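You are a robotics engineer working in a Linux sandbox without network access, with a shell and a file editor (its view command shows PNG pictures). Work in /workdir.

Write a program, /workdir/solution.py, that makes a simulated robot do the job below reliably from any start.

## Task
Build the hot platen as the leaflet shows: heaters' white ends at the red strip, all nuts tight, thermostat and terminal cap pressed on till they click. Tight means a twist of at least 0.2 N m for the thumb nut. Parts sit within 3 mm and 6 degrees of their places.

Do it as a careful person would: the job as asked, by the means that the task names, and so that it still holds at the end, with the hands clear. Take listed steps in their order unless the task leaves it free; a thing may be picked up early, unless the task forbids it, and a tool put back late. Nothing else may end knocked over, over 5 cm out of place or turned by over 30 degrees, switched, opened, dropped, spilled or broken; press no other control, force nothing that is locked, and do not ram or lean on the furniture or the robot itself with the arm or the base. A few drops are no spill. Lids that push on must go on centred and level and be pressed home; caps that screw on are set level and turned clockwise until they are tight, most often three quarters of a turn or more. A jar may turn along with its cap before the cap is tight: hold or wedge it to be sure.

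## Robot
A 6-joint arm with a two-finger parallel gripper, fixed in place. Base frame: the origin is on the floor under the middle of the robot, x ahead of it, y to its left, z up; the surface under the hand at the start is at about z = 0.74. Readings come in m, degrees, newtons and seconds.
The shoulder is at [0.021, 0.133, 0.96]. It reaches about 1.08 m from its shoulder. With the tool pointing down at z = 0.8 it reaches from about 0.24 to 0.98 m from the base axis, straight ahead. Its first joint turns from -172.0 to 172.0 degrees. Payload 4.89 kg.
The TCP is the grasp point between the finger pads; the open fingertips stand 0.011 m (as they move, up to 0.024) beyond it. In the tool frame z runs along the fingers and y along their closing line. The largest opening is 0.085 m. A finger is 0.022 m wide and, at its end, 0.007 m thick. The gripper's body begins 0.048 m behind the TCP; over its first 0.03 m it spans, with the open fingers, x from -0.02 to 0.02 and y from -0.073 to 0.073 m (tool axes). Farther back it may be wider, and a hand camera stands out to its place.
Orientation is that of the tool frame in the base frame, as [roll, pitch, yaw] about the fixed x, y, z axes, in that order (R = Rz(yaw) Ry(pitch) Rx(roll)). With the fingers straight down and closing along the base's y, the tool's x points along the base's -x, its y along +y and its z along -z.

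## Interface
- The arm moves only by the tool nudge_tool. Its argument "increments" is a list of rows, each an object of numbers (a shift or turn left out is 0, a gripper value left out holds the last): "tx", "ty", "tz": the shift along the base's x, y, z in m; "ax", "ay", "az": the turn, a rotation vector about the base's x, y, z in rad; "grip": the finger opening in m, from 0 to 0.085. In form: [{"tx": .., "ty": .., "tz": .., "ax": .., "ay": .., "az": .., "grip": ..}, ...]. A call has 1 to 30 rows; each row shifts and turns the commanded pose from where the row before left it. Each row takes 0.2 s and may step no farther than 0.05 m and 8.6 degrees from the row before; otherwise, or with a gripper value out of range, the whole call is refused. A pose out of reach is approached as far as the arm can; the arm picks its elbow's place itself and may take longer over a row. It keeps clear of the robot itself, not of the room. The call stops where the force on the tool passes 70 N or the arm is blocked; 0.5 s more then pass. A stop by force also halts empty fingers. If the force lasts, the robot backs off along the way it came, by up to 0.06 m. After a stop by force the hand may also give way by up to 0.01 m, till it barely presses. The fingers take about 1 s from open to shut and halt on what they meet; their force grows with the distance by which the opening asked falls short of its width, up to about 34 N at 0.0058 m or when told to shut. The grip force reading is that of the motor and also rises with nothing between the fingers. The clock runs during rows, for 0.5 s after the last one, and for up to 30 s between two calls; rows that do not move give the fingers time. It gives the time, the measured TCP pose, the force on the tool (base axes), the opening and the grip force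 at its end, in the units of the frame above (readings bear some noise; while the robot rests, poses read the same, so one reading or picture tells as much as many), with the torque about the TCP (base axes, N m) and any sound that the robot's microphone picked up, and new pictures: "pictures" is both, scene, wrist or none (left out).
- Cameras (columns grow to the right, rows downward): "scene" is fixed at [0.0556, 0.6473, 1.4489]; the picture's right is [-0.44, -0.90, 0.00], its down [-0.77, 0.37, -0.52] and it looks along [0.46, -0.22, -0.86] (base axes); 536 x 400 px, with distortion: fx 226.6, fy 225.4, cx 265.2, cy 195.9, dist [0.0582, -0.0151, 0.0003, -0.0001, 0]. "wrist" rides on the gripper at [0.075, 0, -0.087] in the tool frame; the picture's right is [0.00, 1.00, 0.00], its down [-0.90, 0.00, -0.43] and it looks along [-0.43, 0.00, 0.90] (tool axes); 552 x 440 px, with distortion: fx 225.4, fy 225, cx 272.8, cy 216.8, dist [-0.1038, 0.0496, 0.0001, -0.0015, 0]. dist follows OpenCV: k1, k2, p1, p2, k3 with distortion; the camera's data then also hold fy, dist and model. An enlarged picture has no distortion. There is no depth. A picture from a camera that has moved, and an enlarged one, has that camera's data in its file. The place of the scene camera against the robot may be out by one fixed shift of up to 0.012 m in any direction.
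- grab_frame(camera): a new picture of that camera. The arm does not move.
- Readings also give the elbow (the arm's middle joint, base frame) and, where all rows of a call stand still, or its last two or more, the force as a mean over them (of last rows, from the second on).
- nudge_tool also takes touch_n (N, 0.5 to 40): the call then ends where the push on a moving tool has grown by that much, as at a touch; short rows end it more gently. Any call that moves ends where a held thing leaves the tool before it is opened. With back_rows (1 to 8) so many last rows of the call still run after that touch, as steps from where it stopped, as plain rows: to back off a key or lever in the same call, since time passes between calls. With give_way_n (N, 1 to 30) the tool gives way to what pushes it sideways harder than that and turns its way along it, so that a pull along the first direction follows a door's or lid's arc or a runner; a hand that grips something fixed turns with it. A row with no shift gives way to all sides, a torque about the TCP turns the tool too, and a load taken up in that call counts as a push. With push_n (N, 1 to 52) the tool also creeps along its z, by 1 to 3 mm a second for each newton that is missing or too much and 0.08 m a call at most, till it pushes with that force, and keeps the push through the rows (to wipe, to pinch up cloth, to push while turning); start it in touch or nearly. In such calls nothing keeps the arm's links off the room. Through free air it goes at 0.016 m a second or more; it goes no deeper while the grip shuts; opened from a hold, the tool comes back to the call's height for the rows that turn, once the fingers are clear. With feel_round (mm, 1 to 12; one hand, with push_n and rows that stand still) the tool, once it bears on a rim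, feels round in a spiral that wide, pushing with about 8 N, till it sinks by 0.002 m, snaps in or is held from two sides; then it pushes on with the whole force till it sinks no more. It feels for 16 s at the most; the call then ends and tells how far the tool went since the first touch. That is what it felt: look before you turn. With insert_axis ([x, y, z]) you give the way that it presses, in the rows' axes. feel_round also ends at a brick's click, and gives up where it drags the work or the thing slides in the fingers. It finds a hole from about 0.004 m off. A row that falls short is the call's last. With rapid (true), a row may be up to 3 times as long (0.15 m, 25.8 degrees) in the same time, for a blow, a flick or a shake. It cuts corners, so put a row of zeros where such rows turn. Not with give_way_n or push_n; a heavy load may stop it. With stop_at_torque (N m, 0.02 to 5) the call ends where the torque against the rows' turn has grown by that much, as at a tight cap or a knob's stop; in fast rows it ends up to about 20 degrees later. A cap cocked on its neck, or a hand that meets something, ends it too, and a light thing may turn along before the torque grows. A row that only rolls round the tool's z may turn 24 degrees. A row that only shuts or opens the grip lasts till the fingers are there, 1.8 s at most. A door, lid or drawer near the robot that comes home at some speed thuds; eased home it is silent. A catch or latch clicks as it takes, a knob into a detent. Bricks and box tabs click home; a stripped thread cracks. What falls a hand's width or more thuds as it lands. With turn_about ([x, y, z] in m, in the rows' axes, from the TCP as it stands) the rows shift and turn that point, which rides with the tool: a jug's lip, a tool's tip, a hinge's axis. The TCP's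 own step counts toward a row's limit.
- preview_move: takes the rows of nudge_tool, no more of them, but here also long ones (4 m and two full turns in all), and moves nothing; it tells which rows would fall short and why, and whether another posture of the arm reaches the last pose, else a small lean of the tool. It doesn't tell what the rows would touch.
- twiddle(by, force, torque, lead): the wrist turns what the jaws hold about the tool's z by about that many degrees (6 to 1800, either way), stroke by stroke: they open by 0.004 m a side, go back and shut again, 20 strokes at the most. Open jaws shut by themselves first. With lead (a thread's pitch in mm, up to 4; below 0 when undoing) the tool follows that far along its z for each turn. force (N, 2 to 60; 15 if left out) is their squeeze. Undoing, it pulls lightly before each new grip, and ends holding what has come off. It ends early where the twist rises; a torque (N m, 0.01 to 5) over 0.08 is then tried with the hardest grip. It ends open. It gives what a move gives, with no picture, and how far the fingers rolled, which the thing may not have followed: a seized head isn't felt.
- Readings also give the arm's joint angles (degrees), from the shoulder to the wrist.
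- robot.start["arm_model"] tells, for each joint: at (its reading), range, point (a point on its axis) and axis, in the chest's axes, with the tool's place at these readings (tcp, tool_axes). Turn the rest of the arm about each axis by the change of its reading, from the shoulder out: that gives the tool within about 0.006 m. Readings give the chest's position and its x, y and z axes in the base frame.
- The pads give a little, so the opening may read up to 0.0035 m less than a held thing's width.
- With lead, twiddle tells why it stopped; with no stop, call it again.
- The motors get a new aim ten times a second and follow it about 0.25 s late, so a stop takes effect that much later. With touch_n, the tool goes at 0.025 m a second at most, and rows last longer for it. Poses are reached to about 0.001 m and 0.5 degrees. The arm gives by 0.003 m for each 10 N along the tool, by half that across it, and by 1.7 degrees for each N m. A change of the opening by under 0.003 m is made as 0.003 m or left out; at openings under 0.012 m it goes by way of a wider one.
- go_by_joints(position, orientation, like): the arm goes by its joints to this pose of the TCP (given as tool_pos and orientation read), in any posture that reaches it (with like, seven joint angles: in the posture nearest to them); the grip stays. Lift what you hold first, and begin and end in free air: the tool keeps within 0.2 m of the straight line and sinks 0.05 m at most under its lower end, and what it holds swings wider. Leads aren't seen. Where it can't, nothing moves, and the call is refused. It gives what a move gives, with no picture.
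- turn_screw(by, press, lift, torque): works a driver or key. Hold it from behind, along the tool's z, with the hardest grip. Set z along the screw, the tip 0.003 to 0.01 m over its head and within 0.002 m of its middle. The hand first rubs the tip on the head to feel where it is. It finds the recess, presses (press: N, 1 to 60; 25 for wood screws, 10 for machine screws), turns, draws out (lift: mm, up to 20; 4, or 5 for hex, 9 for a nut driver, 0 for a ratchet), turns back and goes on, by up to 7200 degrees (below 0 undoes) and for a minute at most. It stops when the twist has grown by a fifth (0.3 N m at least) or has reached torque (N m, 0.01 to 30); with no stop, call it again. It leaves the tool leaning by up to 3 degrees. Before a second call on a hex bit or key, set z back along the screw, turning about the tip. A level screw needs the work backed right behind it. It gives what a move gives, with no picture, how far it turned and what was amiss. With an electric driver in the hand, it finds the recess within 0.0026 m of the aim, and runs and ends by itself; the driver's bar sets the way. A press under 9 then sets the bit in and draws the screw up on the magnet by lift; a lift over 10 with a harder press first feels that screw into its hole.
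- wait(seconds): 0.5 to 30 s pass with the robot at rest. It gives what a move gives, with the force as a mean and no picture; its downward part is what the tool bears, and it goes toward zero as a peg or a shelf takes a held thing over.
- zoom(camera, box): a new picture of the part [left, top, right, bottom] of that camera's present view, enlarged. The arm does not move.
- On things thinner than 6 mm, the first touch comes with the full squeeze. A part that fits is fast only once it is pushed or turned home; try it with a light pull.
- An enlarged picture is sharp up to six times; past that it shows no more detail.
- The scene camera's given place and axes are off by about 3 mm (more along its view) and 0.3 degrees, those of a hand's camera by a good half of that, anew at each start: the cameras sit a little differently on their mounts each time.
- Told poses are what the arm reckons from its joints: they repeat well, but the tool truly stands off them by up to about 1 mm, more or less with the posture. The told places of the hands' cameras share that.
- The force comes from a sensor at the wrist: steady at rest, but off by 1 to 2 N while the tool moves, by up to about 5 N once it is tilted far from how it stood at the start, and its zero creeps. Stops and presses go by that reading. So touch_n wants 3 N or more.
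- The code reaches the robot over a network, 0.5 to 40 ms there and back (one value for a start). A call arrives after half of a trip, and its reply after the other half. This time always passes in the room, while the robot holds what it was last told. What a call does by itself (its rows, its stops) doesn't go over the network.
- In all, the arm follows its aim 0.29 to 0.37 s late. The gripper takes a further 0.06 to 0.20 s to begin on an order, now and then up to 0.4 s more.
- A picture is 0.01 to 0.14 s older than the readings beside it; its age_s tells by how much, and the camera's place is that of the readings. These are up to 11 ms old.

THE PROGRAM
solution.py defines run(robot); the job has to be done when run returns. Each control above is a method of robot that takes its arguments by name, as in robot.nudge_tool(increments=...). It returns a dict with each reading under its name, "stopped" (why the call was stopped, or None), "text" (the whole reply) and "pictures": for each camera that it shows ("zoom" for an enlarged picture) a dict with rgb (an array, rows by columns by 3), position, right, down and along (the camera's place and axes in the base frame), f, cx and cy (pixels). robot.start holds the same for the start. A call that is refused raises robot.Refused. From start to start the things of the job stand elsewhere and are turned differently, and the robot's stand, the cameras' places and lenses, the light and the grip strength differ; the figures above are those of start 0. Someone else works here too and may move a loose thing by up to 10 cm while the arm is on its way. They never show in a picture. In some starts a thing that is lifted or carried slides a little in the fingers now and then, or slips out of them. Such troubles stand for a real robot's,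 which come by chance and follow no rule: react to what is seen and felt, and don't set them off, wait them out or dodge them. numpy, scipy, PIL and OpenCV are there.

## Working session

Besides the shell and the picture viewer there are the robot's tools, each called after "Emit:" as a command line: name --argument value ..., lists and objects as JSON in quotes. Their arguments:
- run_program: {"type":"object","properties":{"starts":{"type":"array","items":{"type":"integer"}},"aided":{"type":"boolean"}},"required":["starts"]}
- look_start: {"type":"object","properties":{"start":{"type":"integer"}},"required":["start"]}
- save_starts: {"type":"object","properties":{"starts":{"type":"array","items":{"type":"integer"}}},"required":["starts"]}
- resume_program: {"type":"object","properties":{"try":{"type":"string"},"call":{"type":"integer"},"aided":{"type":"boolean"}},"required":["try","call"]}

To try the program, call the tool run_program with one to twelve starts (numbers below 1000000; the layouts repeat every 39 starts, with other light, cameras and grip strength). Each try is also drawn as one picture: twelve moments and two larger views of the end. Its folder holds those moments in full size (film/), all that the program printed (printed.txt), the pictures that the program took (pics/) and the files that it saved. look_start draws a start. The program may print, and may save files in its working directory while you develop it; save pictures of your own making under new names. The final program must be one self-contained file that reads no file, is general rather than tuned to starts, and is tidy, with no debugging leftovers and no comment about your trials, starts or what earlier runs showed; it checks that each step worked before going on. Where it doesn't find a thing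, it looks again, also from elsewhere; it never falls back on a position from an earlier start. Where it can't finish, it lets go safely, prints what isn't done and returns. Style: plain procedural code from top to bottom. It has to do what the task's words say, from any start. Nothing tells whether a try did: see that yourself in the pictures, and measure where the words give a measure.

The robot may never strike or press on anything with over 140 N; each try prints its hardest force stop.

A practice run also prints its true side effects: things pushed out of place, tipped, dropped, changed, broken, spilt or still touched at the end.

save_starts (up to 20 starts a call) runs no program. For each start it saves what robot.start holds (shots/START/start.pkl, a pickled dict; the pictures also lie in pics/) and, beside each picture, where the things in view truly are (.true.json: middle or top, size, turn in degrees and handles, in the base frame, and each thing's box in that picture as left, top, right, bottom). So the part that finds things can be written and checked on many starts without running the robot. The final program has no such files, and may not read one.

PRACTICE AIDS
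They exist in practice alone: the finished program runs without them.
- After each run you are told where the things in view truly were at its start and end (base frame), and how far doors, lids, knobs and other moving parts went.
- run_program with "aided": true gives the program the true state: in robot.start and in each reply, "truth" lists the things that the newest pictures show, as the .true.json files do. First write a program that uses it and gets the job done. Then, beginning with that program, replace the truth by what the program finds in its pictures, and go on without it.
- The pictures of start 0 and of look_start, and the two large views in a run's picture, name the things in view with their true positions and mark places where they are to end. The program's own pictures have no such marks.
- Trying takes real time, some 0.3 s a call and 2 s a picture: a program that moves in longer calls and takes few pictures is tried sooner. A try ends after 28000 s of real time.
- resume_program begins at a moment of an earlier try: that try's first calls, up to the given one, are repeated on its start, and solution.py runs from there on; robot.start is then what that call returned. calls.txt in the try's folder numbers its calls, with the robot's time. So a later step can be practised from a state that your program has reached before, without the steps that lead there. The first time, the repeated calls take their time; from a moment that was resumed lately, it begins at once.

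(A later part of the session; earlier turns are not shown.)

Emit:
run_program --starts '[82,86,92,93,94,117,118,119,120,126,127,130]' --aided true

```text
start 82: the program ran to its end; ended at 1556 s after 622 calls; force stops 0; side effects: none; picture: runs/045_start82/film.png
truly, at the start (base frame, m): cartridge heater middle [0.904, 0.319, 0.746], turned 63.0 degrees; cartridge heater middle [0.832, 0.246, 0.758], turned -73.0 degrees; cartridge heater middle [0.842, 0.211, 0.758], turned -73.0 degrees; cartridge heater middle [0.853, 0.177, 0.758], turned -73.0 degrees; heat sensor middle [0.797, -0.201, 0.754], turned 118.0 degrees; copper clamp bar middle [0.696, 0.47, 0.745], turned 2.0 degrees; insulating block middle [0.962, 0.17, 0.746], turned 92.0 degrees; copper clamp bar middle [0.889, 0.365, 0.745], turned 171.0 degrees; insulating block middle [0.986, 0.463, 0.746], turned -32.0 degrees; platen cover middle [0.982, -0.329, 0.767], turned 158.0 degrees; white spacer middle [0.64, 0.042, 0.747], turned 54.0 degrees; white spacer middle [0.662, 0.13, 0.747], turned -125.0 degrees; white spacer middle [0.603, 0.122, 0.747], turned -33.0 degrees; white spacer middle [0.769, -0.105, 0.747], turned -127.0 degrees; safety thermostat middle [0.958, -0.174, 0.749], turned 94.0 degrees; terminal cap middle [0.696, -0.219, 0.749], turned 19.0 degrees
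truly, at the end (base frame, m): platen cover middle [0.77, 0.019, 0.808], turned -90.0 degrees; terminal cap middle [0.825, 0.02, 0.822], turned 37.0 degrees; thumb nut middle [0.718, -0.052, 0.815], turned -156.0 degrees; thumb nut middle [0.822, 0.092, 0.815], turned -154.0 degrees; thumb nut middle [0.822, -0.052, 0.815], turned -135.0 degrees; thumb nut middle [0.718, 0.092, 0.815], turned -108.0 degrees; heater plate middle [0.77, 0.02, 0.78], turned -90.0 degrees; sensor stand middle [0.905, 0.06, 0.75], turned -90.0 degrees; heater stand middle [0.837, 0.228, 0.749], turned -73.0 degrees; leaflet middle [1.108, 0.046, 0.873], turned -90.0 degrees
The platen is built.

start 86: the program ran to its end; ended at 1537 s after 624 calls; force stops 0; side effects: none; picture: runs/045_start86/film.png
truly, at the start (base frame, m): cartridge heater middle [0.419, 0.809, 0.746], turned -49.0 degrees; cartridge heater middle [0.435, 0.707, 0.758], turned -63.0 degrees; cartridge heater middle [0.452, 0.675, 0.758], turned -63.0 degrees; cartridge heater middle [0.468, 0.643, 0.758], turned -63.0 degrees; heat sensor middle [0.712, 0.492, 0.754], turned -167.0 degrees; copper clamp bar middle [0.381, 0.429, 0.745], turned 123.0 degrees; insulating block middle [0.271, 0.918, 0.746], turned 53.0 degrees; copper clamp bar middle [0.296, 0.588, 0.745], turned -165.0 degrees; insulating block middle [0.305, 0.796, 0.746], turned -100.0 degrees; platen cover middle [0.884, 0.331, 0.767], turned -180.0 degrees; white spacer middle [0.556, 0.281, 0.747], turned -30.0 degrees; white spacer middle [0.573, 0.206, 0.747], turned -172.0 degrees; white spacer middle [0.396, 0.575, 0.747], turned -24.0 degrees; white spacer middle [0.596, 0.378, 0.747], turned -86.0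 degrees; safety thermostat middle [0.676, 0.553, 0.749], turned -53.0 degrees; terminal cap middle [0.76, 0.166, 0.749], turned 52.0 degrees
truly, at the end (base frame, m): platen cover middle [0.529, 0.487, 0.808], turned -45.0 degrees; terminal cap middle [0.568, 0.526, 0.822], turned 88.0 degrees; thumb nut middle [0.618, 0.473, 0.816], turned 49.0 degrees; thumb nut middle [0.544, 0.4, 0.816], turned 167.0 degrees; thumb nut middle [0.516, 0.576, 0.815], turned 32.0 degrees; thumb nut middle [0.442, 0.502, 0.815], turned -169.0 degrees; heater plate middle [0.53, 0.488, 0.78], turned -45.0 degrees; sensor stand middle [0.597, 0.612, 0.75], turned -45.0 degrees; leaflet middle [0.743, 0.717, 0.873], turned -51.0 degrees; heater stand middle [0.444, 0.691, 0.749], turned -63.0 degrees
The platen is built.

start 92: the program ran to its end; ended at 1643 s after 698 calls; force stops 0; side effects: none; picture: runs/045_start92/film.png
truly, at the start (base frame, m): cartridge heater middle [0.653, 0.489, 0.746], turned 143.0 degrees; cartridge heater middle [0.633, 0.328, 0.758], turned -47.0 degrees; cartridge heater middle [0.657, 0.302, 0.758], turned -47.0 degrees; cartridge heater middle [0.682, 0.275, 0.758], turned -47.0 degrees; heat sensor middle [0.538, 0.263, 0.764], turned 28.0 degrees; copper clamp bar middle [0.569, 0.236, 0.745], turned -41.0 degrees; insulating block middle [0.615, 0.505, 0.746], turned 43.0 degrees; copper clamp bar middle [0.591, 0.116, 0.745], turned -50.0 degrees; insulating block middle [0.579, 0.637, 0.746], turned 62.0 degrees; platen cover middle [1.066, -0.068, 0.767], turned 35.0 degrees; white spacer middle [0.974, 0.068, 0.747], turned -66.0 degrees; terminal cap middle [0.875, -0.127, 0.749], turned -23.0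 degrees; thumb nut middle [0.808, -0.022, 0.747], turned 122.0 degrees; thumb nut middle [0.776, 0.015, 0.747], turned -131.0 degrees; thumb nut middle [0.882, 0.066, 0.747], turned -42.0 degrees; thumb nut middle [0.906, 0.207, 0.747], turned -81.0 degrees
truly, at the end (base frame, m): platen cover middle [0.776, 0.17, 0.808], turned -45.0 degrees; terminal cap middle [0.815, 0.209, 0.822], turned -14.0 degrees; thumb nut middle [0.864, 0.155, 0.815], turned 117.0 degrees; thumb nut middle [0.689, 0.184, 0.815], turned -91.0 degrees; thumb nut middle [0.763, 0.257, 0.815], turned 27.0 degrees; thumb nut middle [0.791, 0.082, 0.815], turned -172.0 degrees; heater plate middle [0.777, 0.17, 0.78], turned -45.0 degrees; sensor stand middle [0.845, 0.293, 0.75], turned -45.0 degrees; heater stand middle [0.645, 0.315, 0.749], turned -47.0 degrees; leaflet middle [1.03, 0.398, 0.873], turned -38.0 degrees
The platen is built.

start 93: the program ran to its end; ended at 1802 s after 752 calls; force stops 0; side effects: none; picture: runs/045_start93/film.png
truly, at the start (base frame, m): cartridge heater middle [0.4, 0.723, 0.746], turned -32.0 degrees; cartridge heater middle [0.44, 0.636, 0.758], turned -47.0 degrees; cartridge heater middle [0.464, 0.61, 0.758], turned -47.0 degrees; cartridge heater middle [0.489, 0.584, 0.758], turned -47.0 degrees; copper clamp bar middle [0.298, 0.468, 0.745], turned 85.0 degrees; insulating block middle [0.312, 0.786, 0.746], turned -22.0 degrees; copper clamp bar middle [0.49, 0.296, 0.745], turned -34.0 degrees; insulating block middle [0.138, 0.628, 0.746], turned 145.0 degrees; platen cover middle [0.951, 0.306, 0.767], turned -7.0 degrees; white spacer middle [0.381, 0.359, 0.747], turned 107.0 degrees; white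 spacer middle [0.636, 0.481, 0.747], turned 172.0 degrees; terminal cap middle [0.598, 0.208, 0.749], turned 175.0 degrees; thumb nut middle [0.691, 0.347, 0.747], turned -29.0 degrees; thumb nut middle [0.692, 0.232, 0.747], turned -129.0 degrees; thumb nut middle [0.625, 0.316, 0.747], turned -43.0 degrees; thumb nut middle [0.731, 0.301, 0.747], turned -76.0 degrees
truly, at the end (base frame, m): platen cover middle [0.53, 0.417, 0.808], turned -45.0 degrees; terminal cap middle [0.569, 0.456, 0.822], turned -170.0 degrees; thumb nut middle [0.443, 0.431, 0.815], turned -35.0 degrees; thumb nut middle [0.545, 0.33, 0.815], turned 165.0 degrees; thumb nut middle [0.516, 0.505, 0.815], turned 51.0 degrees; thumb nut middle [0.618, 0.403, 0.815], turned -97.0 degrees; heater plate middle [0.53, 0.417, 0.78], turned -45.0 degrees; sensor stand middle [0.598, 0.541, 0.75], turned -45.0 degrees; leaflet middle [0.719, 0.672, 0.873], turned -45.0 degrees; heater stand middle [0.452, 0.623, 0.749], turned -47.0 degrees
The platen is built.

start 94: the program ran to its end; ended at 1537 s after 617 calls; force stops 0; side effects: none; picture: runs/045_start94/film.png
truly, at the start (base frame, m): cartridge heater middle [0.396, 0.64, 0.758], turned -50.0 degrees; cartridge heater middle [0.382, 0.734, 0.758], turned 119.0 degrees; cartridge heater middle [0.442, 0.585, 0.758], turned -50.0 degrees; cartridge heater middle [0.465, 0.557, 0.758], turned -50.0 degrees; heat sensor middle [0.663, 0.644, 0.754], turned -65.0 degrees; copper clamp bar middle [0.436, 0.404, 0.745], turned 127.0 degrees; insulating block middle [0.377, 0.745, 0.746], turned 63.0 degrees; copper clamp bar middle [0.261, 0.775, 0.745], turned -157.0 degrees; insulating block middle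 [0.22, 0.611, 0.746], turned -60.0 degrees; platen cover middle [0.865, 0.234, 0.767], turned -84.0 degrees; white spacer middle [0.802, 0.394, 0.747], turned -80.0 degrees; white spacer middle [0.524, 0.332, 0.747], turned 13.0 degrees; white spacer middle [0.652, 0.381, 0.747], turned 123.0 degrees; white spacer middle [0.608, 0.277, 0.747], turned 175.0 degrees; safety thermostat middle [0.769, 0.555, 0.749], turned -80.0 degrees; terminal cap middle [0.562, 0.236, 0.749], turned -57.0 degrees
truly, at the end (base frame, m): platen cover middle [0.566, 0.453, 0.808], turned -45.0 degrees; terminal cap middle [0.604, 0.492, 0.822], turned -43.0 degrees; thumb nut middle [0.551, 0.541, 0.815], turned -3.0 degrees; thumb nut middle [0.478, 0.467, 0.815], turned -58.0 degrees; thumb nut middle [0.653, 0.439, 0.815], turned 52.0 degrees; thumb nut middle [0.58, 0.365, 0.815], turned -130.0 degrees; heater plate middle [0.566, 0.453, 0.78], turned -45.0 degrees; sensor stand middle [0.633, 0.577, 0.75], turned -45.0 degrees; heater stand middle [0.431, 0.599, 0.749], turned -50.0 degrees; leaflet middle [0.829, 0.692, 0.873], turned -45.0 degrees
The platen is built.

start 117: the program ran to its end; ended at 1568 s after 618 calls; force stops 0; side effects: none; picture: runs/045_start117/film.png
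truly, at the start (base frame, m): cartridge heater middle [0.315, 0.697, 0.75], turned 104.0 degrees; cartridge heater middle [0.414, 0.706, 0.758], turned -22.0 degrees; cartridge heater middle [0.448, 0.693, 0.758], turned -22.0 degrees; cartridge heater middle [0.481, 0.68, 0.758], turned -22.0 degrees; copper clamp bar middle [0.155, 0.851, 0.745], turned 36.0 degrees; insulating block middle [0.488, 0.829, 0.746], turned -46.0 degrees; copper clamp bar middle [0.339, 0.516, 0.745], turned 154.0 degrees; insulating block middle [0.33, 0.875, 0.746], turned 41.0 degrees; platen cover middle [0.904, 0.37, 0.767], turned -76.0 degrees; white spacer middle [0.457, 0.464, 0.747], turned 151.0 degrees; white spacer middle [0.556, 0.733, 0.747], turned 144.0 degrees; thumb nut middle [0.527, 0.393, 0.747], turned 17.0 degrees; thumb nut middle [0.551, 0.315, 0.747], turned 156.0 degrees
truly, at the end (base frame, m): platen cover middle [0.566, 0.524, 0.808], turned -45.0 degrees; terminal cap middle [0.606, 0.563, 0.822], turned -82.0 degrees; thumb nut middle [0.654, 0.509, 0.815], turned -23.0 degrees; thumb nut middle [0.552, 0.611, 0.815], turned -154.0 degrees; thumb nut middle [0.58, 0.436, 0.815], turned -3.0 degrees; thumb nut middle [0.478, 0.538, 0.815], turned -54.0 degrees; heater plate middle [0.566, 0.524, 0.78], turned -45.0 degrees; sensor stand middle [0.633, 0.647, 0.75], turned -45.0 degrees; leaflet middle [0.796, 0.757, 0.873], turned -43.0 degrees; heater stand middle [0.431, 0.7, 0.749], turned -22.0 degrees
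The platen is built.

start 118: the program ran to its end; ended at 1613 s after 664 calls; force stops 0; side effects: none; picture: runs/045_start118/film.png
truly, at the start (base frame, m): cartridge heater middle [0.463, 0.704, 0.75], turned -179.0 degrees; cartridge heater middle [0.483, 0.616, 0.758], turned -53.0 degrees; cartridge heater middle [0.504, 0.587, 0.758], turned -53.0 degrees; cartridge heater middle [0.526, 0.558, 0.758], turned -53.0 degrees; heat sensor middle [0.457, 0.433, 0.754], turned 39.0 degrees; copper clamp bar middle [0.387, 0.52, 0.745], turned -39.0 degrees; insulating block middle [0.387, 0.683, 0.746], turned 41.0 degrees; copper clamp bar middle [0.391, 0.388, 0.745], turned 119.0 degrees; insulating block middle [0.378, 0.872, 0.746], turned 175.0 degrees; platen cover middle [0.918, 0.156, 0.767], turned 75.0 degrees; white spacer middle [0.781, 0.286, 0.747], turned 84.0 degrees; white spacer middle [0.769, 0.441, 0.747], turned -165.0 degrees; white spacer middle [0.726, 0.277, 0.747], turned 42.0 degrees; safety thermostat middle [0.767, 0.507, 0.749], turned -173.0 degrees; terminal cap middle [0.641, 0.125, 0.749], turned 9.0 degrees; thumb nut middle [0.507, 0.304, 0.747], turned -75.0 degrees
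truly, at the end (base frame, m): platen cover middle [0.601, 0.416, 0.808], turned -45.0 degrees; terminal cap middle [0.64, 0.455, 0.822], turned 44.0 degrees; thumb nut middle [0.587, 0.505, 0.816], turned 154.0 degrees; thumb nut middle [0.615, 0.33, 0.815], turned -43.0 degrees; thumb nut middle [0.689, 0.403, 0.815], turned -67.0 degrees; thumb nut middle [0.513, 0.432, 0.816], turned 15.0 degrees; heater plate middle [0.601, 0.418, 0.78], turned -45.0 degrees; sensor stand middle [0.668, 0.541, 0.75], turned -45.0 degrees; heater stand middle [0.494, 0.601, 0.749], turned -53.0 degrees; leaflet middle [0.842, 0.675, 0.873], turned -47.0 degrees
The platen is built.

start 119: the program ran to its end; ended at 1917 s after 856 calls; force stops 0; side effects: none; picture: runs/045_start119/film.png
truly, at the start (base frame, m): cartridge heater middle [0.345, 0.748, 0.757], turned -71.0 degrees; cartridge heater middle [0.414, 0.683, 0.758], turned -47.0 degrees; cartridge heater middle [0.439, 0.657, 0.758], turned -47.0 degrees; cartridge heater middle [0.478, 0.565, 0.746], turned 135.0 degrees; heat sensor middle [0.801, 0.473, 0.754], turned 162.0 degrees; copper clamp bar middle [0.334, 0.505, 0.745], turned 149.0 degrees; insulating block middle [0.315, 0.758, 0.746], turned 43.0 degrees; copper clamp bar middle [0.33, 0.604, 0.745], turned -52.0 degrees; insulating block middle [0.163, 0.805, 0.746], turned -162.0 degrees; platen cover middle [0.819, 0.236, 0.767], turned -41.0 degrees; white spacer middle [0.556, 0.723, 0.747], turned -8.0 degrees; white spacer middle [0.418, 0.397, 0.747], turned -76.0 degrees; white spacer middle [0.618, 0.253, 0.747], turned -97.0 degrees; white spacer middle [0.642, 0.388, 0.747], turned 47.0 degrees;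 safety thermostat middle [0.72, 0.486, 0.749], turned 69.0 degrees; terminal cap middle [0.676, 0.189, 0.749], turned -50.0 degrees
truly, at the end (base frame, m): platen cover middle [0.53, 0.486, 0.808], turned -46.0 degrees; terminal cap middle [0.57, 0.524, 0.822], turned -21.0 degrees; thumb nut middle [0.443, 0.501, 0.815], turned 22.0 degrees; thumb nut middle [0.543, 0.399, 0.815], turned 96.0 degrees; thumb nut middle [0.618, 0.471, 0.815], turned 69.0 degrees; thumb nut middle [0.517, 0.574, 0.815], turned -20.0 degrees; heater plate middle [0.53, 0.486, 0.78], turned -46.0 degrees; sensor stand middle [0.598, 0.612, 0.75], turned -45.0 degrees; heater stand middle [0.426, 0.669, 0.749], turned -46.0 degrees; leaflet middle [0.82, 0.683, 0.873], turned -46.0 degrees
The platen is built.

start 120: the program ran to its end; ended at 1593 s after 651 calls; force stops 0; side effects: none; picture: runs/045_start120/film.png
truly, at the start (base frame, m): cartridge heater middle [0.519, 0.8, 0.746], turned -158.0 degrees; cartridge heater middle [0.472, 0.649, 0.758], turned -43.0 degrees; cartridge heater middle [0.498, 0.624, 0.758], turned -43.0 degrees; cartridge heater middle [0.524, 0.599, 0.758], turned -43.0 degrees; copper clamp bar middle [0.277, 0.557, 0.745], turned 40.0 degrees; insulating block middle [0.332, 0.421, 0.746], turned 129.0 degrees; copper clamp bar middle [0.303, 0.707, 0.745], turned -134.0 degrees; insulating block middle [0.221, 0.806, 0.746], turned -159.0 degrees; platen cover middle [0.875, 0.242, 0.767], turned 37.0 degrees; white spacer middle [0.506, 0.318, 0.747], turned 87.0 degrees; white spacer middle [0.613, 0.315, 0.747], turned 172.0 degrees; white spacer middle [0.422, 0.422, 0.747], turned -100.0 degrees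; white spacer middle [0.608, 0.266, 0.747], turned 98.0 degrees; terminal cap middle [0.701, 0.225, 0.749], turned -60.0 degrees; thumb nut middle [0.565, 0.304, 0.747], turned -147.0 degrees; thumb nut middle [0.665, 0.284, 0.747], turned 10.0 degrees
truly, at the end (base frame, m): platen cover middle [0.567, 0.452, 0.808], turned -45.0 degrees; terminal cap middle [0.606, 0.491, 0.822], turned -31.0 degrees; thumb nut middle [0.478, 0.467, 0.816], turned 25.0 degrees; thumb nut middle [0.579, 0.365, 0.816], turned 116.0 degrees; thumb nut middle [0.653, 0.438, 0.815], turned -36.0 degrees; thumb nut middle [0.552, 0.54, 0.815], turned 153.0 degrees; heater plate middle [0.565, 0.453, 0.78], turned -45.0 degrees; sensor stand middle [0.633, 0.577, 0.75], turned -45.0 degrees; heater stand middle [0.485, 0.636, 0.749], turned -43.0 degrees; leaflet middle [0.871, 0.631, 0.873], turned -51.0 degrees
The platen is built.

start 126: the program ran to its end; ended at 1622 s after 676 calls; force stops 0; side effects: none; picture: runs/045_start126/film.png
truly, at the start (base frame, m): cartridge heater middle [0.266, 0.736, 0.746], turned 151.0 degrees; cartridge heater middle [0.456, 0.704, 0.758], turned -41.0 degrees; cartridge heater middle [0.483, 0.68, 0.758], turned -41.0 degrees; cartridge heater middle [0.51, 0.656, 0.758], turned -41.0 degrees; heat sensor middle [0.741, 0.525, 0.754], turned -48.0 degrees; copper clamp bar middle [0.466, 0.836, 0.745], turned 141.0 degrees; insulating block middle [0.264, 0.541, 0.746], turned 157.0 degrees; copper clamp bar middle [0.322, 0.721, 0.745], turned -137.0 degrees; insulating block middle [0.198, 0.752, 0.746], turned -152.0 degrees; platen cover middle [0.862, 0.253, 0.767], turned 45.0 degrees; white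 spacer middle [0.415, 0.579, 0.747], turned -34.0 degrees; white spacer middle [0.7, 0.419, 0.747], turned 103.0 degrees; terminal cap middle [0.647, 0.121, 0.749], turned -147.0 degrees; thumb nut middle [0.584, 0.328, 0.747], turned -84.0 degrees; thumb nut middle [0.626, 0.246, 0.747], turned 50.0 degrees; thumb nut middle [0.64, 0.353, 0.747], turned -73.0 degrees
truly, at the end (base frame, m): platen cover middle [0.531, 0.488, 0.808], turned -45.0 degrees; terminal cap middle [0.57, 0.527, 0.822], turned -118.0 degrees; thumb nut middle [0.443, 0.502, 0.815], turned -77.0 degrees; thumb nut middle [0.545, 0.4, 0.815], turned -16.0 degrees; thumb nut middle [0.618, 0.474, 0.815], turned -91.0 degrees; thumb nut middle [0.516, 0.576, 0.815], turned 114.0 degrees; heater plate middle [0.531, 0.488, 0.78], turned -45.0 degrees; sensor stand middle [0.598, 0.612, 0.75], turned -45.0 degrees; heater stand middle [0.47, 0.692, 0.749], turned -41.0 degrees; leaflet middle [0.851, 0.676, 0.873], turned -46.0 degrees
The platen is built.

start 127: the program ran to its end; ended at 1587 s after 674 calls; force stops 0; side effects: none; picture: runs/045_start127/film.png
truly, at the start (base frame, m): cartridge heater middle [0.46, 0.751, 0.758], turned -44.0 degrees; cartridge heater middle [0.486, 0.726, 0.758], turned -44.0 degrees; cartridge heater middle [0.512, 0.702, 0.758], turned -44.0 degrees; cartridge heater middle [0.538, 0.677, 0.758], turned -44.0 degrees; heat sensor middle [0.714, 0.622, 0.754], turned 2.0 degrees; copper clamp bar middle [0.382, 0.549, 0.745], turned 25.0 degrees; insulating block middle [0.356, 0.783, 0.746], turned 46.0 degrees; copper clamp bar middle [0.452, 0.948, 0.745], turned -22.0 degrees; insulating block middle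 [0.213, 0.759, 0.746], turned 56.0 degrees; platen cover middle [0.927, 0.326, 0.767], turned -177.0 degrees; white spacer middle [0.736, 0.405, 0.747], turned -35.0 degrees; white spacer middle [0.766, 0.446, 0.747], turned 129.0 degrees; white spacer middle [0.452, 0.419, 0.747], turned 135.0 degrees; white spacer middle [0.745, 0.595, 0.747], turned -106.0 degrees; safety thermostat middle [0.794, 0.515, 0.749], turned 143.0 degrees; terminal cap middle [0.708, 0.245, 0.749], turned 6.0 degrees
truly, at the end (base frame, m): platen cover middle [0.566, 0.524, 0.808], turned -45.0 degrees; terminal cap middle [0.605, 0.563, 0.822], turned 31.0 degrees; thumb nut middle [0.478, 0.538, 0.815], turned 173.0 degrees; thumb nut middle [0.654, 0.509, 0.815], turned -55.0 degrees; thumb nut middle [0.552, 0.611, 0.815], turned 31.0 degrees; thumb nut middle [0.58, 0.436, 0.815], turned -35.0 degrees; heater plate middle [0.566, 0.523, 0.78], turned -45.0 degrees; sensor stand middle [0.633, 0.647, 0.75], turned -45.0 degrees; heater stand middle [0.499, 0.714, 0.749], turned -44.0 degrees; leaflet middle [0.809, 0.732, 0.873], turned -41.0 degrees
The platen is built.

start 130: the program ran to its end; ended at 1694 s after 682 calls; force stops 0; side effects: none; picture: runs/045_start130/film.png
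truly, at the start (base frame, m): cartridge heater middle [0.401, 0.835, 0.746], turned -50.0 degrees; cartridge heater middle [0.398, 0.734, 0.758], turned -65.0 degrees; cartridge heater middle [0.413, 0.701, 0.758], turned -65.0 degrees; cartridge heater middle [0.428, 0.669, 0.758], turned -65.0 degrees; heat sensor middle [0.766, 0.48, 0.754], turned 15.0 degrees; copper clamp bar middle [0.181, 0.705, 0.745], turned -117.0 degrees; insulating block middle [0.311, 0.533, 0.746], turned -53.0 degrees; copper clamp bar middle [0.355, 0.849, 0.745], turned 41.0 degrees; insulating block middle [0.208, 0.924, 0.746], turned -77.0 degrees; platen cover middle [0.836, 0.36, 0.767], turned -117.0 degrees; white spacer middle [0.684, 0.419, 0.747], turned -153.0 degrees; white spacer middle [0.708, 0.486, 0.747], turned -10.0 degrees; white spacer middle [0.592, 0.596, 0.747], turned -142.0 degrees; white spacer middle [0.669, 0.191, 0.747], turned -1.0 degrees; safety thermostat middle [0.648, 0.628, 0.749], turned 161.0 degrees; terminal cap middle [0.596, 0.325, 0.749], turned 15.0 degrees
truly, at the end (base frame, m): platen cover middle [0.494, 0.524, 0.808], turned -45.0 degrees; terminal cap middle [0.533, 0.563, 0.822], turned 45.0 degrees; thumb nut middle [0.582, 0.509, 0.815], turned -111.0 degrees; thumb nut middle [0.508, 0.436, 0.815], turned 122.0 degrees; thumb nut middle [0.406, 0.537, 0.815], turned -46.0 degrees; thumb nut middle [0.48, 0.611, 0.815], turned -50.0 degrees; heater plate middle [0.494, 0.523, 0.78], turned -45.0 degrees; sensor stand middle [0.562, 0.647, 0.75], turned -45.0 degrees; heater stand middle [0.405, 0.718, 0.749], turned -65.0 degrees; leaflet middle [0.704, 0.801, 0.873], turned -42.0 degrees
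The platen is built.
```

```bash
cd /workdir && python sm.py 045 300
```

```text
== 045_start82 1556 c622 p178 END 20 | The platen is built.
   187s p43 heater ok: err[1,0,-4]@p43 err[2,0,-4]@p44 err[2,0,-4]@p45
   388s p78 block ok: c29.9 c29.7 slid[0,7,-1,4,0,-6] s0.96@p81
== 045_start86 1537 c624 p180 END 20 | The platen is built.
   857s p139 nut ok: slid[0,0,-4,0,0,0] s0.94@p141
  1054s p149 nut NO: LEFT THE@c507
== 045_start92 1643 c698 p192 END 20 | The platen is built.
    71s p20 heater NO: c27.6 slid[16,-1,1,0,0,0] s0.80@p23 err[-10,-11,1]@p23 set_down
   443s p85 block NO: refitNO 0.00@p86 TAKEFAIL@p86
  1592s p184 cap ok: press_on_top
== 045_start93 1802 c752 p246 END 20 | The platen is built.
   197s p45 heater NO: LEFT THE@c132
   231s p50 heater NO: err[2,2,-9]@p50 cinf cinf shove
   245s p54 heater NO: err[1,2,-10]@p54 cinf cinf shove
   258s p58 heater NO: err[1,2,-10]@p58 cinf cinf shove
   271s p62 heater NO: err[1,2,-10]@p62 cinf cinf shove
   285s p66 heater NO: err[1,2,-8]@p66 cinf cinf shove
   352s p85 heater NO: n69 n72 n73 n77 n81 n82 n83 err[0,2,-7]@p85 <tilt8 z21> cinf err[0,1,-7]@p87 err[1,1,-7]@p88 set_down
   441s p107 thermostat NO: refitNO 0.01@p108 TAKEFAIL@p108
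== 045_start94 1537 c617 p175 END 20 | The platen is built.
== 045_start117 1568 c618 p178 END 20 | The platen is built.
   209s p46 heater ok: n44
== 045_start118 1613 c664 p194 END 20 | The platen is built.
   190s p45 heater NO: c53.9 set_down
   926s p156 nut ok: refit 0.43@p157
== 045_start119 1917 c856 p257 END 20 | The platen is built.
   157s p38 heater NO: cr6 touch7@c107 TAKEFAIL@p40
   181s p43 heater NO: c70.9 c30.8 cr11 shove
   212s p47 heater NO: c29.2 slid[0,0,3,0,-1,0] s0.92@p50 set_down
   312s p69 heater NO: n66 cinf c45.5 cr6 TAKEFAIL@p71
   343s p74 heater NO: cinf cinf shove
   373s p78 heater NO: cinf LEFT THE@c233
   403s p83 heater NO: cinf set_down
   645s p133 block NO: LEFT THE@c408
   785s p163 spacer NO: THUD@c504 LEFT THE@c504
   812s p167 spacer NO: <tilt86 z8> c49.8 cr6 set_down
   846s p173 spacer NO: <tilt89 z8> c17.3 set_down
== 045_start120 1593 c651 p185 END 20 | The platen is built.
   445s p87 block NO: refitNO 0.00@p88 TAKEFAIL@p88
== 045_start126 1622 c676 p212 END 20 | The platen is built.
   166s p40 heater NO: cinf set_down
   293s p67 thermostat NO: refitNO 0.00@p68 TAKEFAIL@p68
   329s p78 thermostat ok: n73 n75
== 045_start127 1587 c674 p201 END 20 | The platen is built.
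   145s p36 heater ok: err[0,1,-3]@p38
   184s p43 heater NO: cinf set_down
   223s p49 heater NO: LEFT THE@c150
   405s p90 bar NO: cinf cinf shove
   477s p104 block ok: slid[0,0,-3,0,-4,0] s0.95@p106
== 045_start130 1694 c682 p194 END 20 | The platen is built.
   694s p129 nut NO: LEFT THE@c444
   725s p134 nut NO: <tilt179 z15> c50.1 set_down
   768s p140 nut NO: <tilt90 z12> LEFT THE@c491 set_down
  1020s p158 nut ok: slid[0,0,-4,0,0,0] s0.90@p160
```

```bash
cd /workdir && awk '$3=="p45",$3=="p90"' runs/045_start93/log.txt | grep -v "recover_base  ->" | cut -c1-190 | head -130; cat pq.py t38.py | head -50
```

```text
   197 c124 p45  identify ([463.9 610.1 758.1 0. -0.5 43.1],0.848)
   197 c124 p45  identify ([463.8 610.2 757.7 -0. -0.7 43. ],0.863)
   197 c124 p45 inspect  -> ([463.8 610.2 757.7 -0. -0.7 43. ],({},{})) 
   197 c124 p45     vs truth [-0.2  0.2 -0.3] tilt 0 0.7
   197 c124 p45 > add_part heater [463.8 610.2 757.7 -0. -0.7 43. ] ({},{})
   197 c124 p45  plan_grasp  -> (4.63,[ 463.8 610.2 778. -180.  0. -137. ],0,[ 542.9 404.9 782. -180. -0.7 -135. ]) 
   207 c128 p46   refit d[-0.1 -0.3 -0.3 -0. 0.3 0.2] best 0.66 of 9
   207 c128 p46       vs truth [-0.  -0.1 -0.6] tilt 0 0.5
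   212 c131 p46  take  -> [ 0.6 0. 20. 180. 0.8 180. ] 
   214 c132 p46     . nudge_tool {} [ 25.1 -25.6  76.7] F [0.0, -0.4, -0.5] [0.39, -1.23, -0.95] 0.0   stopped in row 9: the held thing left the tool; the commanded pose is now t
   214 c132 p46  line_up  -> ([ 0.6 0. 20. 180. 0.8 180. ],None) 
   217 c134 p46 add_part  -> None 
   221 c136 p47 recover_base [ 0.1 0.2 0. 0. 0. -0.1] best 0.83 of 4
   221 c136 p47 > inspect heater [543 404 740]
   223 c138 p48  sightings ({}) heater -> (([512 446 762],44),([695 558 752],132)) 
   227 c140 p49  sightings ({}) heater -> (([514 446 762],48),([678 596 752],120),([352 286 752],140)) 
   231 c142 p50  identify ([ 506.4 439. 759.3 0.2 -2.2 -134.3],0.617)
   231 c142 p50  identify ([522.3 455.5 758.2 -0. 0. 44.7],0.756)
   231 c142 p50 inspect  -> ([525.5 457.9 759.4 0. -1.5 44.2],({},{})) [6s cpu]
   231 c142 p50     vs truth [ 1.5  1.9 -8.6] tilt 45 1.5
   231 c142 p50 > add_part heater [525.5 457.9 759.4 0. -1.5 44.2] ({},{})
   231 c142 p50  plan_grasp  -> (inf,None,None,None) 
   236 c144 p51  resting_places  -> (([381.5 575.9 748.2 0. 0. 134.5],[381.5 575.9 748.2 0. 0. -45.5]),{}) 
   236 c144 p51  plan_grasp  -> (inf,None,None,None) 
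   236 c144 p51  shove  -> None 
   236 c144 p51 add_part  -> False 
   239 c146 p52 recover_base [ 0. -0. 0. -0. 0. 0.1] best 0.80 of 11
   239 c146 p52 > inspect heater [526 458 759]
   241 c148 p53  sightings ({}) heater -> (([514 446 762],48)) 
   245 c150 p54  identify ([520.6 454.3 757.1 0. -1.2 44.2],0.72)
   245 c150 p54  identify ([521.2 454.2 760.3 0.1 -7.9 44.1],0.705)
   245 c150 p54 inspect  -> ([525. 458.3 758.1 0. -1.9 43.9],({},{})) 
   245 c150 p54     vs truth [ 1.   2.3 -9.9] tilt 45 1.9
   245 c150 p54 > add_part heater [525. 458.3 758.1 0. -1.9 43.9] ({},{})
   245 c150 p54  plan_grasp  -> (inf,None,None,None) 
   250 c152 p55  resting_places  -> (([381. 576.3 748.2 0. 0. 134.6],[381. 576.3 748.2 0. 0. -45.4]),{}) 
   250 c152 p55  plan_grasp  -> (inf,None,None,None) 
   250 c152 p55  shove  -> None 
   250 c152 p55 add_part  -> False 
   253 c154 p56 recover_base [ 0. -0.1 0. 0. -0. -0. ] best 0.82 of 4
   253 c154 p56 > inspect heater [525 458 758]
   255 c156 p57  sightings ({}) heater -> (([514 447 762],44)) 
   258 c158 p58  identify ([ 506.9 440.8 757.  0. -0.1 -135.2],0.69)
   258 c158 p58  identify ([521.8 455.3 757.7 -0. -0.5 44.5],0.772)
   258 c158 p58 inspect  -> ([525.3 458.3 758.5 -0. -1.5 44.1],({},{})) 
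   258 c158 p58     vs truth [ 1.3  2.3 -9.5] tilt 45 1.5
   258 c158 p58 > add_part heater [525.3 458.3 758.5 -0. -1.5 44.1] ({},{})
   258 c158 p58  plan_grasp  -> (inf,None,None,None) 
   263 c160 p59  resting_places  -> (([381.3 576.3 748.2 0. 0. 134.6],[381.3 576.3 748.2 0. 0. -45.4]),{}) 
   263 c160 p59  plan_grasp  -> (inf,None,None,None) 
   263 c160 p59  shove  -> None 
   263 c160 p59 add_part  -> False 
   266 c162 p60 recover_base [-0. -0. 0. -0. -0. -0.] best 0.84 of 4
   266 c162 p60 > inspect heater [525 458 759]
   268 c164 p61  sightings ({}) heater -> (([514 447 762],44)) 
   271 c166 p62  identify ([521.7 455.4 757.1 -0. 0.4 44.9],0.743)
   271 c166 p62  identify ([521.8 455.2 757.7 -0. -0.7 44.4],0.756)
   271 c166 p62 inspect  -> ([525.2 458.5 757.8 -0. -1.4 44.1],({},{})) 
   271 c166 p62     vs truth [  1.2   2.5 -10.2] tilt 45 1.4
   271 c166 p62 > add_part heater [525.2 458.5 757.8 -0. -1.4 44.1] ({},{})
   271 c166 p62  plan_grasp  -> (inf,None,None,None) 
   277 c168 p63      drift [-0.13 -0.46 -0.21] [-0.01  0.06  0.03]
   277 c168 p63  resting_places  -> (([381.2 574.5 748.2 0. 0. 134.6],[381.2 574.5 748.2 0. 0. -45.4]),{}) 
   277 c168 p63  plan_grasp  -> (inf,None,None,None) 
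   277 c168 p63  shove  -> None 
   277 c168 p63 add_part  -> False 
   280 c170 p64 recover_base [ 0.1 0. 0. 0. 0. -0. ] best 0.82 of 4
   280 c170 p64 > inspect heater [525 458 758]
   282 c172 p65  sightings ({}) heater -> (([514 447 762],44)) 
   285 c174 p66  identify ([ 507.3 440.8 758.3 -0. -0.3 -135.2],0.691)
   285 c174 p66  identify ([521.7 454.8 759. -0. -0.8 44.4],0.732)
   285 c174 p66 inspect  -> ([525.2 457.8 759.9 0. -1.9 43.9],({},{})) 
   285 c174 p66     vs truth [ 1.2  1.8 -8.1] tilt 45 1.9
   285 c174 p66 > add_part heater [525.2 457.8 759.9 0. -1.9 43.9] ({},{})
   285 c174 p66  plan_grasp  -> (inf,None,None,None) 
   290 c176 p67  resting_places  -> (([381.2 573.8 748.2 0. 0. 134.5],[381.2 573.8 748.2 0. 0. -45.5]),{}) 
   290 c176 p67  plan_grasp  -> (inf,None,None,None) 
   290 c176 p67  shove  -> None 
   290 c176 p67 add_part  -> False 
   293 c178 p68 recover_base [-0.1 -0. 0. -0. 0. 0.1] best 0.82 of 4
   293 c178 p68 > inspect heater [525 458 760]
   295 c180 p69  sightings ({}) heater -> () 
   295 c180 p69 inspect  -> None 
   295 c180 p69 > inspect heater [384 704 752]
   300 c182 p70  sightings ({}) heater -> (([544 787 752],48)) 
   303 c184 p71  sightings ({}) heater -> () 
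   306 c186 p72  identify ([531.8 764.4 743.8 -0. -1.5 51.3],0)
   306 c186 p72  identify ([544.6 788. 751.4 -0. 0.6 45.2],0.0285)
   306 c186 p72 inspect  -> None 
   306 c186 p72 > inspect heater [288 354 752]
   311 c188 p73  sightings ({}) heater -> () 
   311 c188 p73 inspect  -> None 
   311 c188 p73 > inspect heater [392 249 752]
   313 c190 p74  sightings ({}) heater -> (([470 402 772],40),([461 166 752],132)) 
   316 c192 p75  sightings ({}) heater -> () 
   319 c194 p76  identify ([462.5 165. 744.1 -0. 0. 135. ],0.235)
   322 c196 p77  identify ([477. 411.3 772. -0.1 -11.4 40.4],0.419)
   322 c196 p77 inspect  -> None 
   322 c196 p77 > inspect heater [697 564 752]
   326 c198 p78  sightings ({}) heater -> (([555 488 772],48),([611 648 752],136)) 
   330 c200 p79  sightings ({}) heater -> (([691 572 752],132),([565 493 752],40)) 
   333 c202 p80  identify ([612.4 649.6 747.2 0. 0.1 -44.5],0.22)
   336 c204 p81  identify ([541.1 484.4 743.3 0. 1.5 45.7],0)
   336 c204 p81  identify ([ 548.5 480.5 769.4 0. -0.7 -135.4],-0.0477)
   336 c204 p81 inspect  -> None [5s cpu]
   336 c204 p81 > inspect heater [545 710 752]
   341 c206 p82  sightings ({}) heater -> () 
   341 c206 p82 inspect  -> None 
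   341 c206 p82 > inspect heater [538 787 752]
   344 c208 p83  sightings ({}) heater -> () 
   344 c208 p83 inspect  -> None 
   344 c208 p83 > inspect heater [530 417 739]
   348 c210 p84  sightings ({}) heater -> (([513 446 762],48),([374 271 752],136),([666 587 752],132)) 
   352 c212 p85  identify ([ 512.3 437.5 780.9 -0.  2.5 -136. ],0.495)
   352 c212 p85  identify ([519.9 453.4 760.2 0.1 -8.9 43.3],0.678)
   352 c212 p85 inspect  -> ([524.4 457.6 761.3 0.1 -8.1 43.4],({},{})) [5s cpu]
   352 c212 p85     vs truth [ 0.4  1.6 -6.7] tilt 45 8.1
   352 c212 p85 > add_part heater [524.4 457.6 761.3 0.1 -8.1 43.4] ({},{})
   352 c212 p85  plan_grasp  -> (inf,None,None,None) 
   357 c214 p86  resting_places  -> (([380.4 575.6 748.2 0. 0. 134.6],[380.4 575.6 748.2 0. 0. -45.4]),{}) 
   357 c214 p86  plan_grasp  -> (8.09,[ 566. 496.9 789.9 -180.  0. -136.6],0,[337.7 618.8 768.4 180. -8.1 -45.4]) 
   365 c218 p87   refit d[-0.4 -0.2 0. -0. -0. 0.3] best 0.69 of 9
   365 c218 p87       vs truth [ 0.2  1.2 -6.7] tilt 45 8.2
   370 c221 p87  take  -> [ 57.6 -0. 28.7 180. 8.2 180. ] 
   370 c222 p88  measure_held [ 56.8 -0.4 28.5 179.9 8.1 179.6] d[ 0.8 -0.4 0.1 0. 0.1 0.4] best 0.56 of 15
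   370 c222 p88      vs truth [ 1.1  0.9 -6.6] tilt 45 8.1
   382 c226 p88     . nudge_tool {'touch_n': 5} [-179.7  188.3  -15. ] F [-0.1, -0.4, 0.2]  0.0124   stopped in row 8: the force on the tool changed by as much as was asked; th
   385 c228 p88  set_down  -> None 
   385 c228 p88 add_part  -> None 
   388 c230 p89 recover_base [ 0.1 0.2 0. -0. 0. -0. ] best 0.83 of 4
"""pq.py RUNPREFIX cols scale start:pic,pic start:pic ... -> pics/m1.png"""
import sys,glob,cv2,numpy as np
cols=int(sys.argv[2]); k=float(sys.argv[3]); ims=[]
for a in sys.argv[4:]:
    s,ps=a.split(':'); run='/workdir/runs/%s_start%s'%(sys.argv[1],s)
    fs=sorted(glob.glob(run+'/pics/*zoom*.png'),key=lambda f:int(f.split('/')[-1].split('_')[0]))
    for n in ps.split(','):
        im=cv2.resize(cv2.imread(fs[int(n)-1]),(int(552*k),int(443*k)),interpolation=cv2.INTER_AREA); cv2.putText(im,s+':'+n,(4,18),0,.6,(0,255,255),2); ims.append(im)
while len(ims)%cols: ims.append(ims[0]*0)
cv2.imwrite('/workdir/pics/m1.png',np.vstack([np.hstack(ims[i:i+cols]) for i in range(0,len(ims),cols)]))
from cs import *
import cs,sys
cs.stand_over=lambda *a:None; cs.track_base=lambda:None
ims=[]
for a in sys.argv[4:]:
  for p in a.split(':')[1].split(','):
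    r=sys.argv[1]+'_start'+a.split(':')[0]; p=int(p)
    c=[c for c in cases(r) if c['pic']==p and c['name'] in('offset_in_seat','measure_held','refit','aim_at')][0]
    restore(c); STATE['base']=c['base_after']; v=getview(r,p); uselook(v); k=c['args'][0]
    P={'measure_held':lambda:v['tool']@measure_held(*c['args']),'offset_in_seat':lambda:seat_pose(c['args'][1])@offset_in_seat(*c['args']),'refit':lambda:refit(*c['args'][:2]),'aim_at':lambda:aim_at(*c['args'])}[c['name']]()
    ims.append(draw(v,[(SHAPES[k] if c['name']!='aim_at' else [PEGS[k]],P)] if P is not None else [],2))
grid(ims,int(sys.argv[2]),float(sys.argv[3])/2)
```

```bash
cd /workdir && python pq.py 045 4 0.8 93:49,50,53,54,65,66,68,69,84,85,87,88
```

```text
(no output)
```

View /workdir/pics/m1.png

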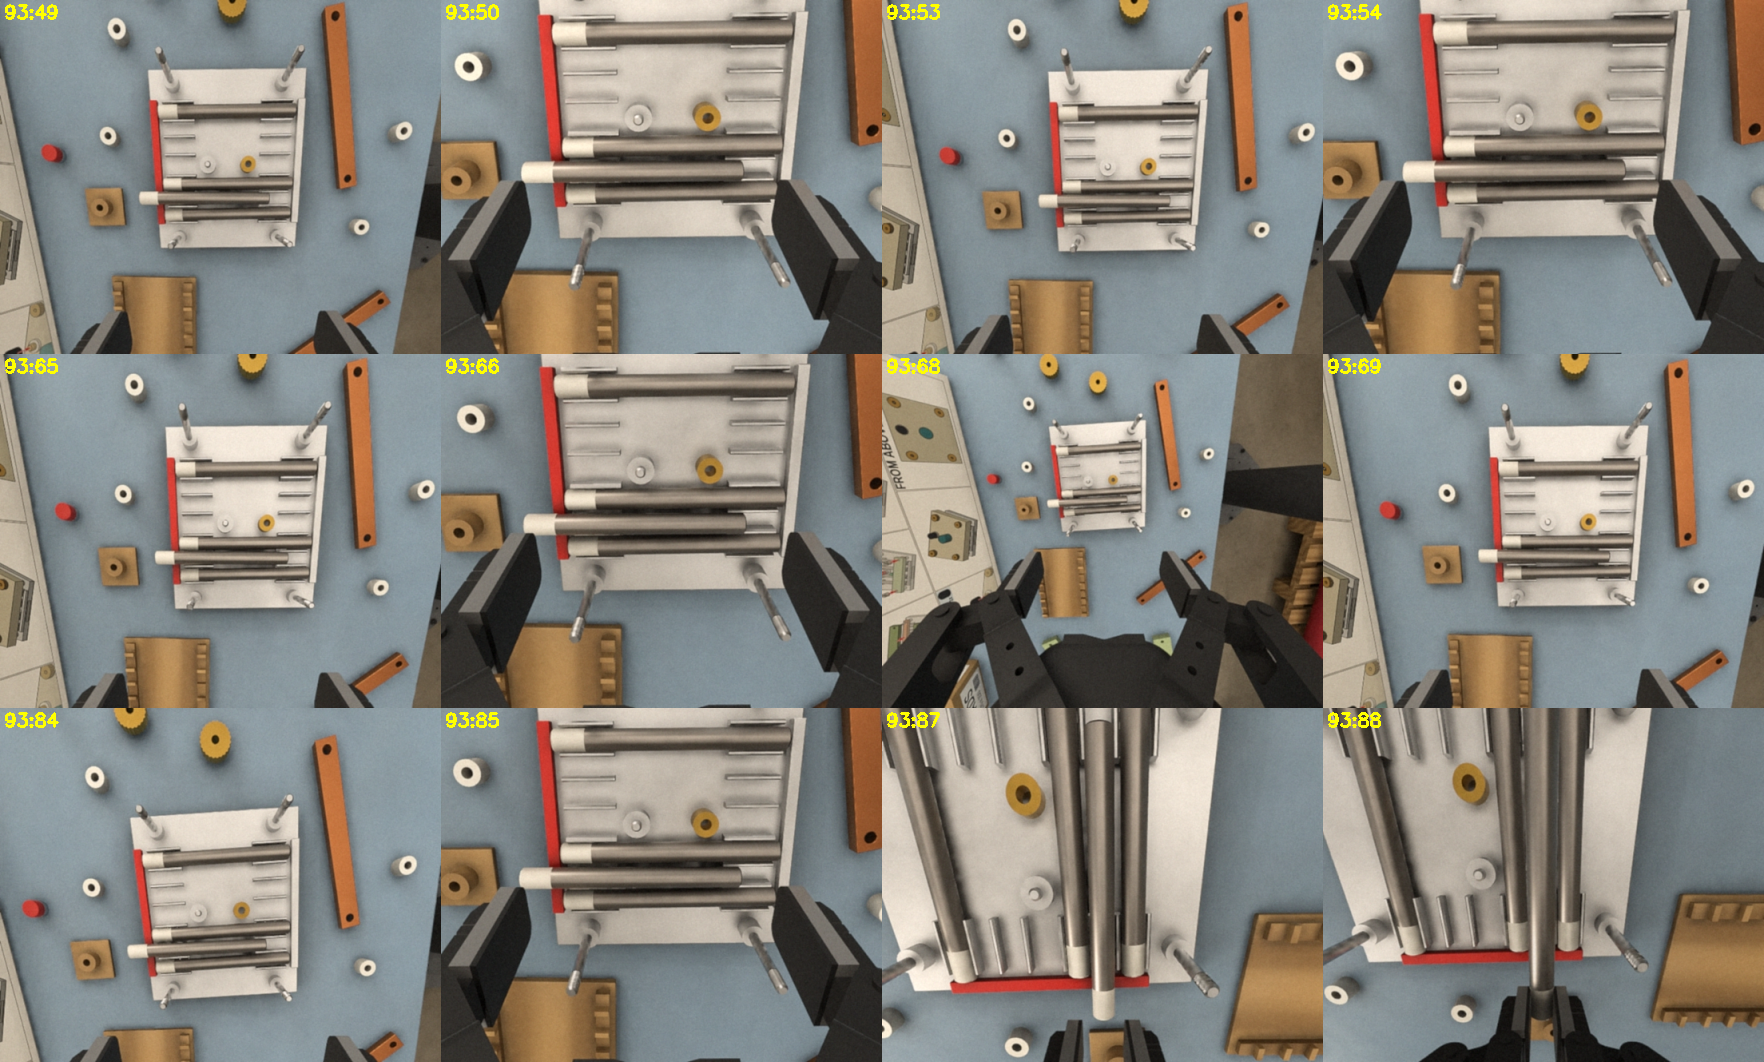

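```bash
cd /workdir && cat cs.py && cat bench.py && cat keep.sh && ls kept | wc -l && ls runs | wc -l
```

```text
"""offline replay of saved cases with the current src"""
import glob,json,pickle,numpy as np,cv2
from PIL import Image
exec(''.join(open(f).read() for f in sorted(glob.glob('/workdir/src/*.py'))))
np.set_printoptions(suppress=True,linewidth=220,precision=2)
def rundir(r): return sorted(glob.glob("/workdir/runs/%s*"%r),key=len)[0]
def picfiles(r): return sorted(glob.glob(rundir(r)+'/pics/*zoom*.png'),key=lambda f:int(f.split('/')[-1].split('_')[0]))
def cases(r): return pickle.load(open(rundir(r)+'/cases.pkl','rb'))
def restore(c):
    STATE.update(mount=c['mount'],mount_error=c['mount_error'],table_tint=c['tint'],placed=list(c['placed']),base=c['base'],tool=c['tool'],opening=c['opening'],load=c.get('load',np.zeros((0,3))),shoulder=c.get('shoulder',np.array([.06,0,.96])),failed=[],leads=[],rejected=[])
    STATE.setdefault('hands',{k:hand_points(width_of(k)+6*MM) for k in SEATS})
def getview(r,n,opening=None):
    f=picfiles(r)[n-1]; c=json.load(open(f.replace('.png','.json'))); c['rgb']=np.array(Image.open(f).convert('RGB'))
    return make_wrist_view(c,STATE['opening'] if opening is None else opening)
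def uselook(v):
    global look
    def look(*a): STATE['tool']=v['tool']; return v
def show(P): return np.round(np.r_[P[:3,3]*1e3,Rotation.from_matrix(P[:3,:3]).as_euler('xyz',degrees=True)],1)
def draw(view,items,k=1):
    im=cv2.resize(np.clip(view['image'],0,255).astype(np.uint8)[:,:,::-1],None,fx=k,fy=k,interpolation=cv2.INTER_CUBIC).copy()
    for shapes,place in items:
        for s in shapes:
            e=find_edges(view,place,s,.0005) if s['tilts'][0]<=tilt_of(place)<s['tilts'][1] else None
            if e:
                for u,w in zip(project(view,carry(place,e['points'])),e['weights']): cv2.circle(im,tuple(int(x) for x in ((u+.5)*k-.5)*16),16,(255,0,255) if w>.3 else (0,255,255),-1,cv2.LINE_AA,4)
    return im
def grid(ims,cols,k=1,out='/workdir/pics/m1.png'):
    h=max(i.shape[0] for i in ims);w=max(i.shape[1] for i in ims)
    ims=[cv2.copyMakeBorder(i,0,h-i.shape[0],0,w-i.shape[1],cv2.BORDER_CONSTANT) for i in ims]
    while len(ims)%cols: ims.append(ims[0]*0)
    M=np.vstack([np.hstack(ims[i:i+cols]) for i in range(0,len(ims),cols)])
    cv2.imwrite(out,cv2.resize(M,None,fx=k,fy=k,interpolation=cv2.INTER_AREA))
"""replays inspect() on saved picture pairs: bench.py RUN... ; prints only changes/anomalies"""
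exec(open('cs.py').read())
import sys,time
def replay(r,c,point=None):
    restore(c); STATE['opening']=.085; V=[getview(r,c.get('wide',c['pic']-1),.085),getview(r,c['pic'],.085)]
    global look,stand_over,overview
    def overview(p): return V[0]
    def stand_over(*a): pass
    def look(*a): return V[1]
    kind=c['args'][0]
    if point is None: point=carry(c['result'],patch_middle(kind))
    sc=[]; _id=identify
    def spy(views,*a):
        res=_id(views,*a); sc.append((len(views),round(float(res[1]),2))); return res
    globals()['identify']=spy
    try: f=inspect(kind,point)
    finally: globals()['identify']=_id
    return f and f[0],sc
if __name__=='__main__':
  for d in sorted(sum([glob.glob('/workdir/runs/%s*'%p) for p in sys.argv[2:]],[])):
    r=d.split('/')[-1]; out=[]
    for c in cases(r):
        if c['name']!='inspect' or c['result'] is None: continue
        kind=c['args'][0]
        if not eval(sys.argv[1],dict(globals(),kind=kind,tilt=tilt_of(c['result']),c=c)): continue
        P,sc=replay(r,c)
        if P is None: out.append('%s p%d LOST %s'%(kind,c['pic'],sc[:5])); continue
        ax=2 if kind in ROUND else 0
        da=angle_between(P[:3,ax],c['result'][:3,ax]); da=min(da,180-da) if kind in('spacer','bar','block') else da
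        t=c['truth']; dt=np.abs(carry(P,[0,0,dict(heater=0,sensor=14.5,bar=5,block=6,cover=27.5,spacer=7,thermostat=9,cap=9,nut=7.5).get(kind,0)*MM])-t['centre']).max()*1e3 if t else -1
        out.append('%s%d:%.2f/%.2f%s%s'%(kind[:2],c['pic'],max(s for n,s in sc if n==1),max(s for n,s in sc if n==2),' TURN%d'%da if da>4 else '',' ERR%.1f'%dt if dt>2 else ''))
    print(r[4:],' '.join(out))
#!/bin/bash
# copies a run's pictures out of runs/ so that they survive a restart
cd /workdir; for d in runs/$1*; do n=$(basename $d); mkdir -p kept/$n; cp -r $d/pics kept/$n/img; done; du -sh kept
12
137
```

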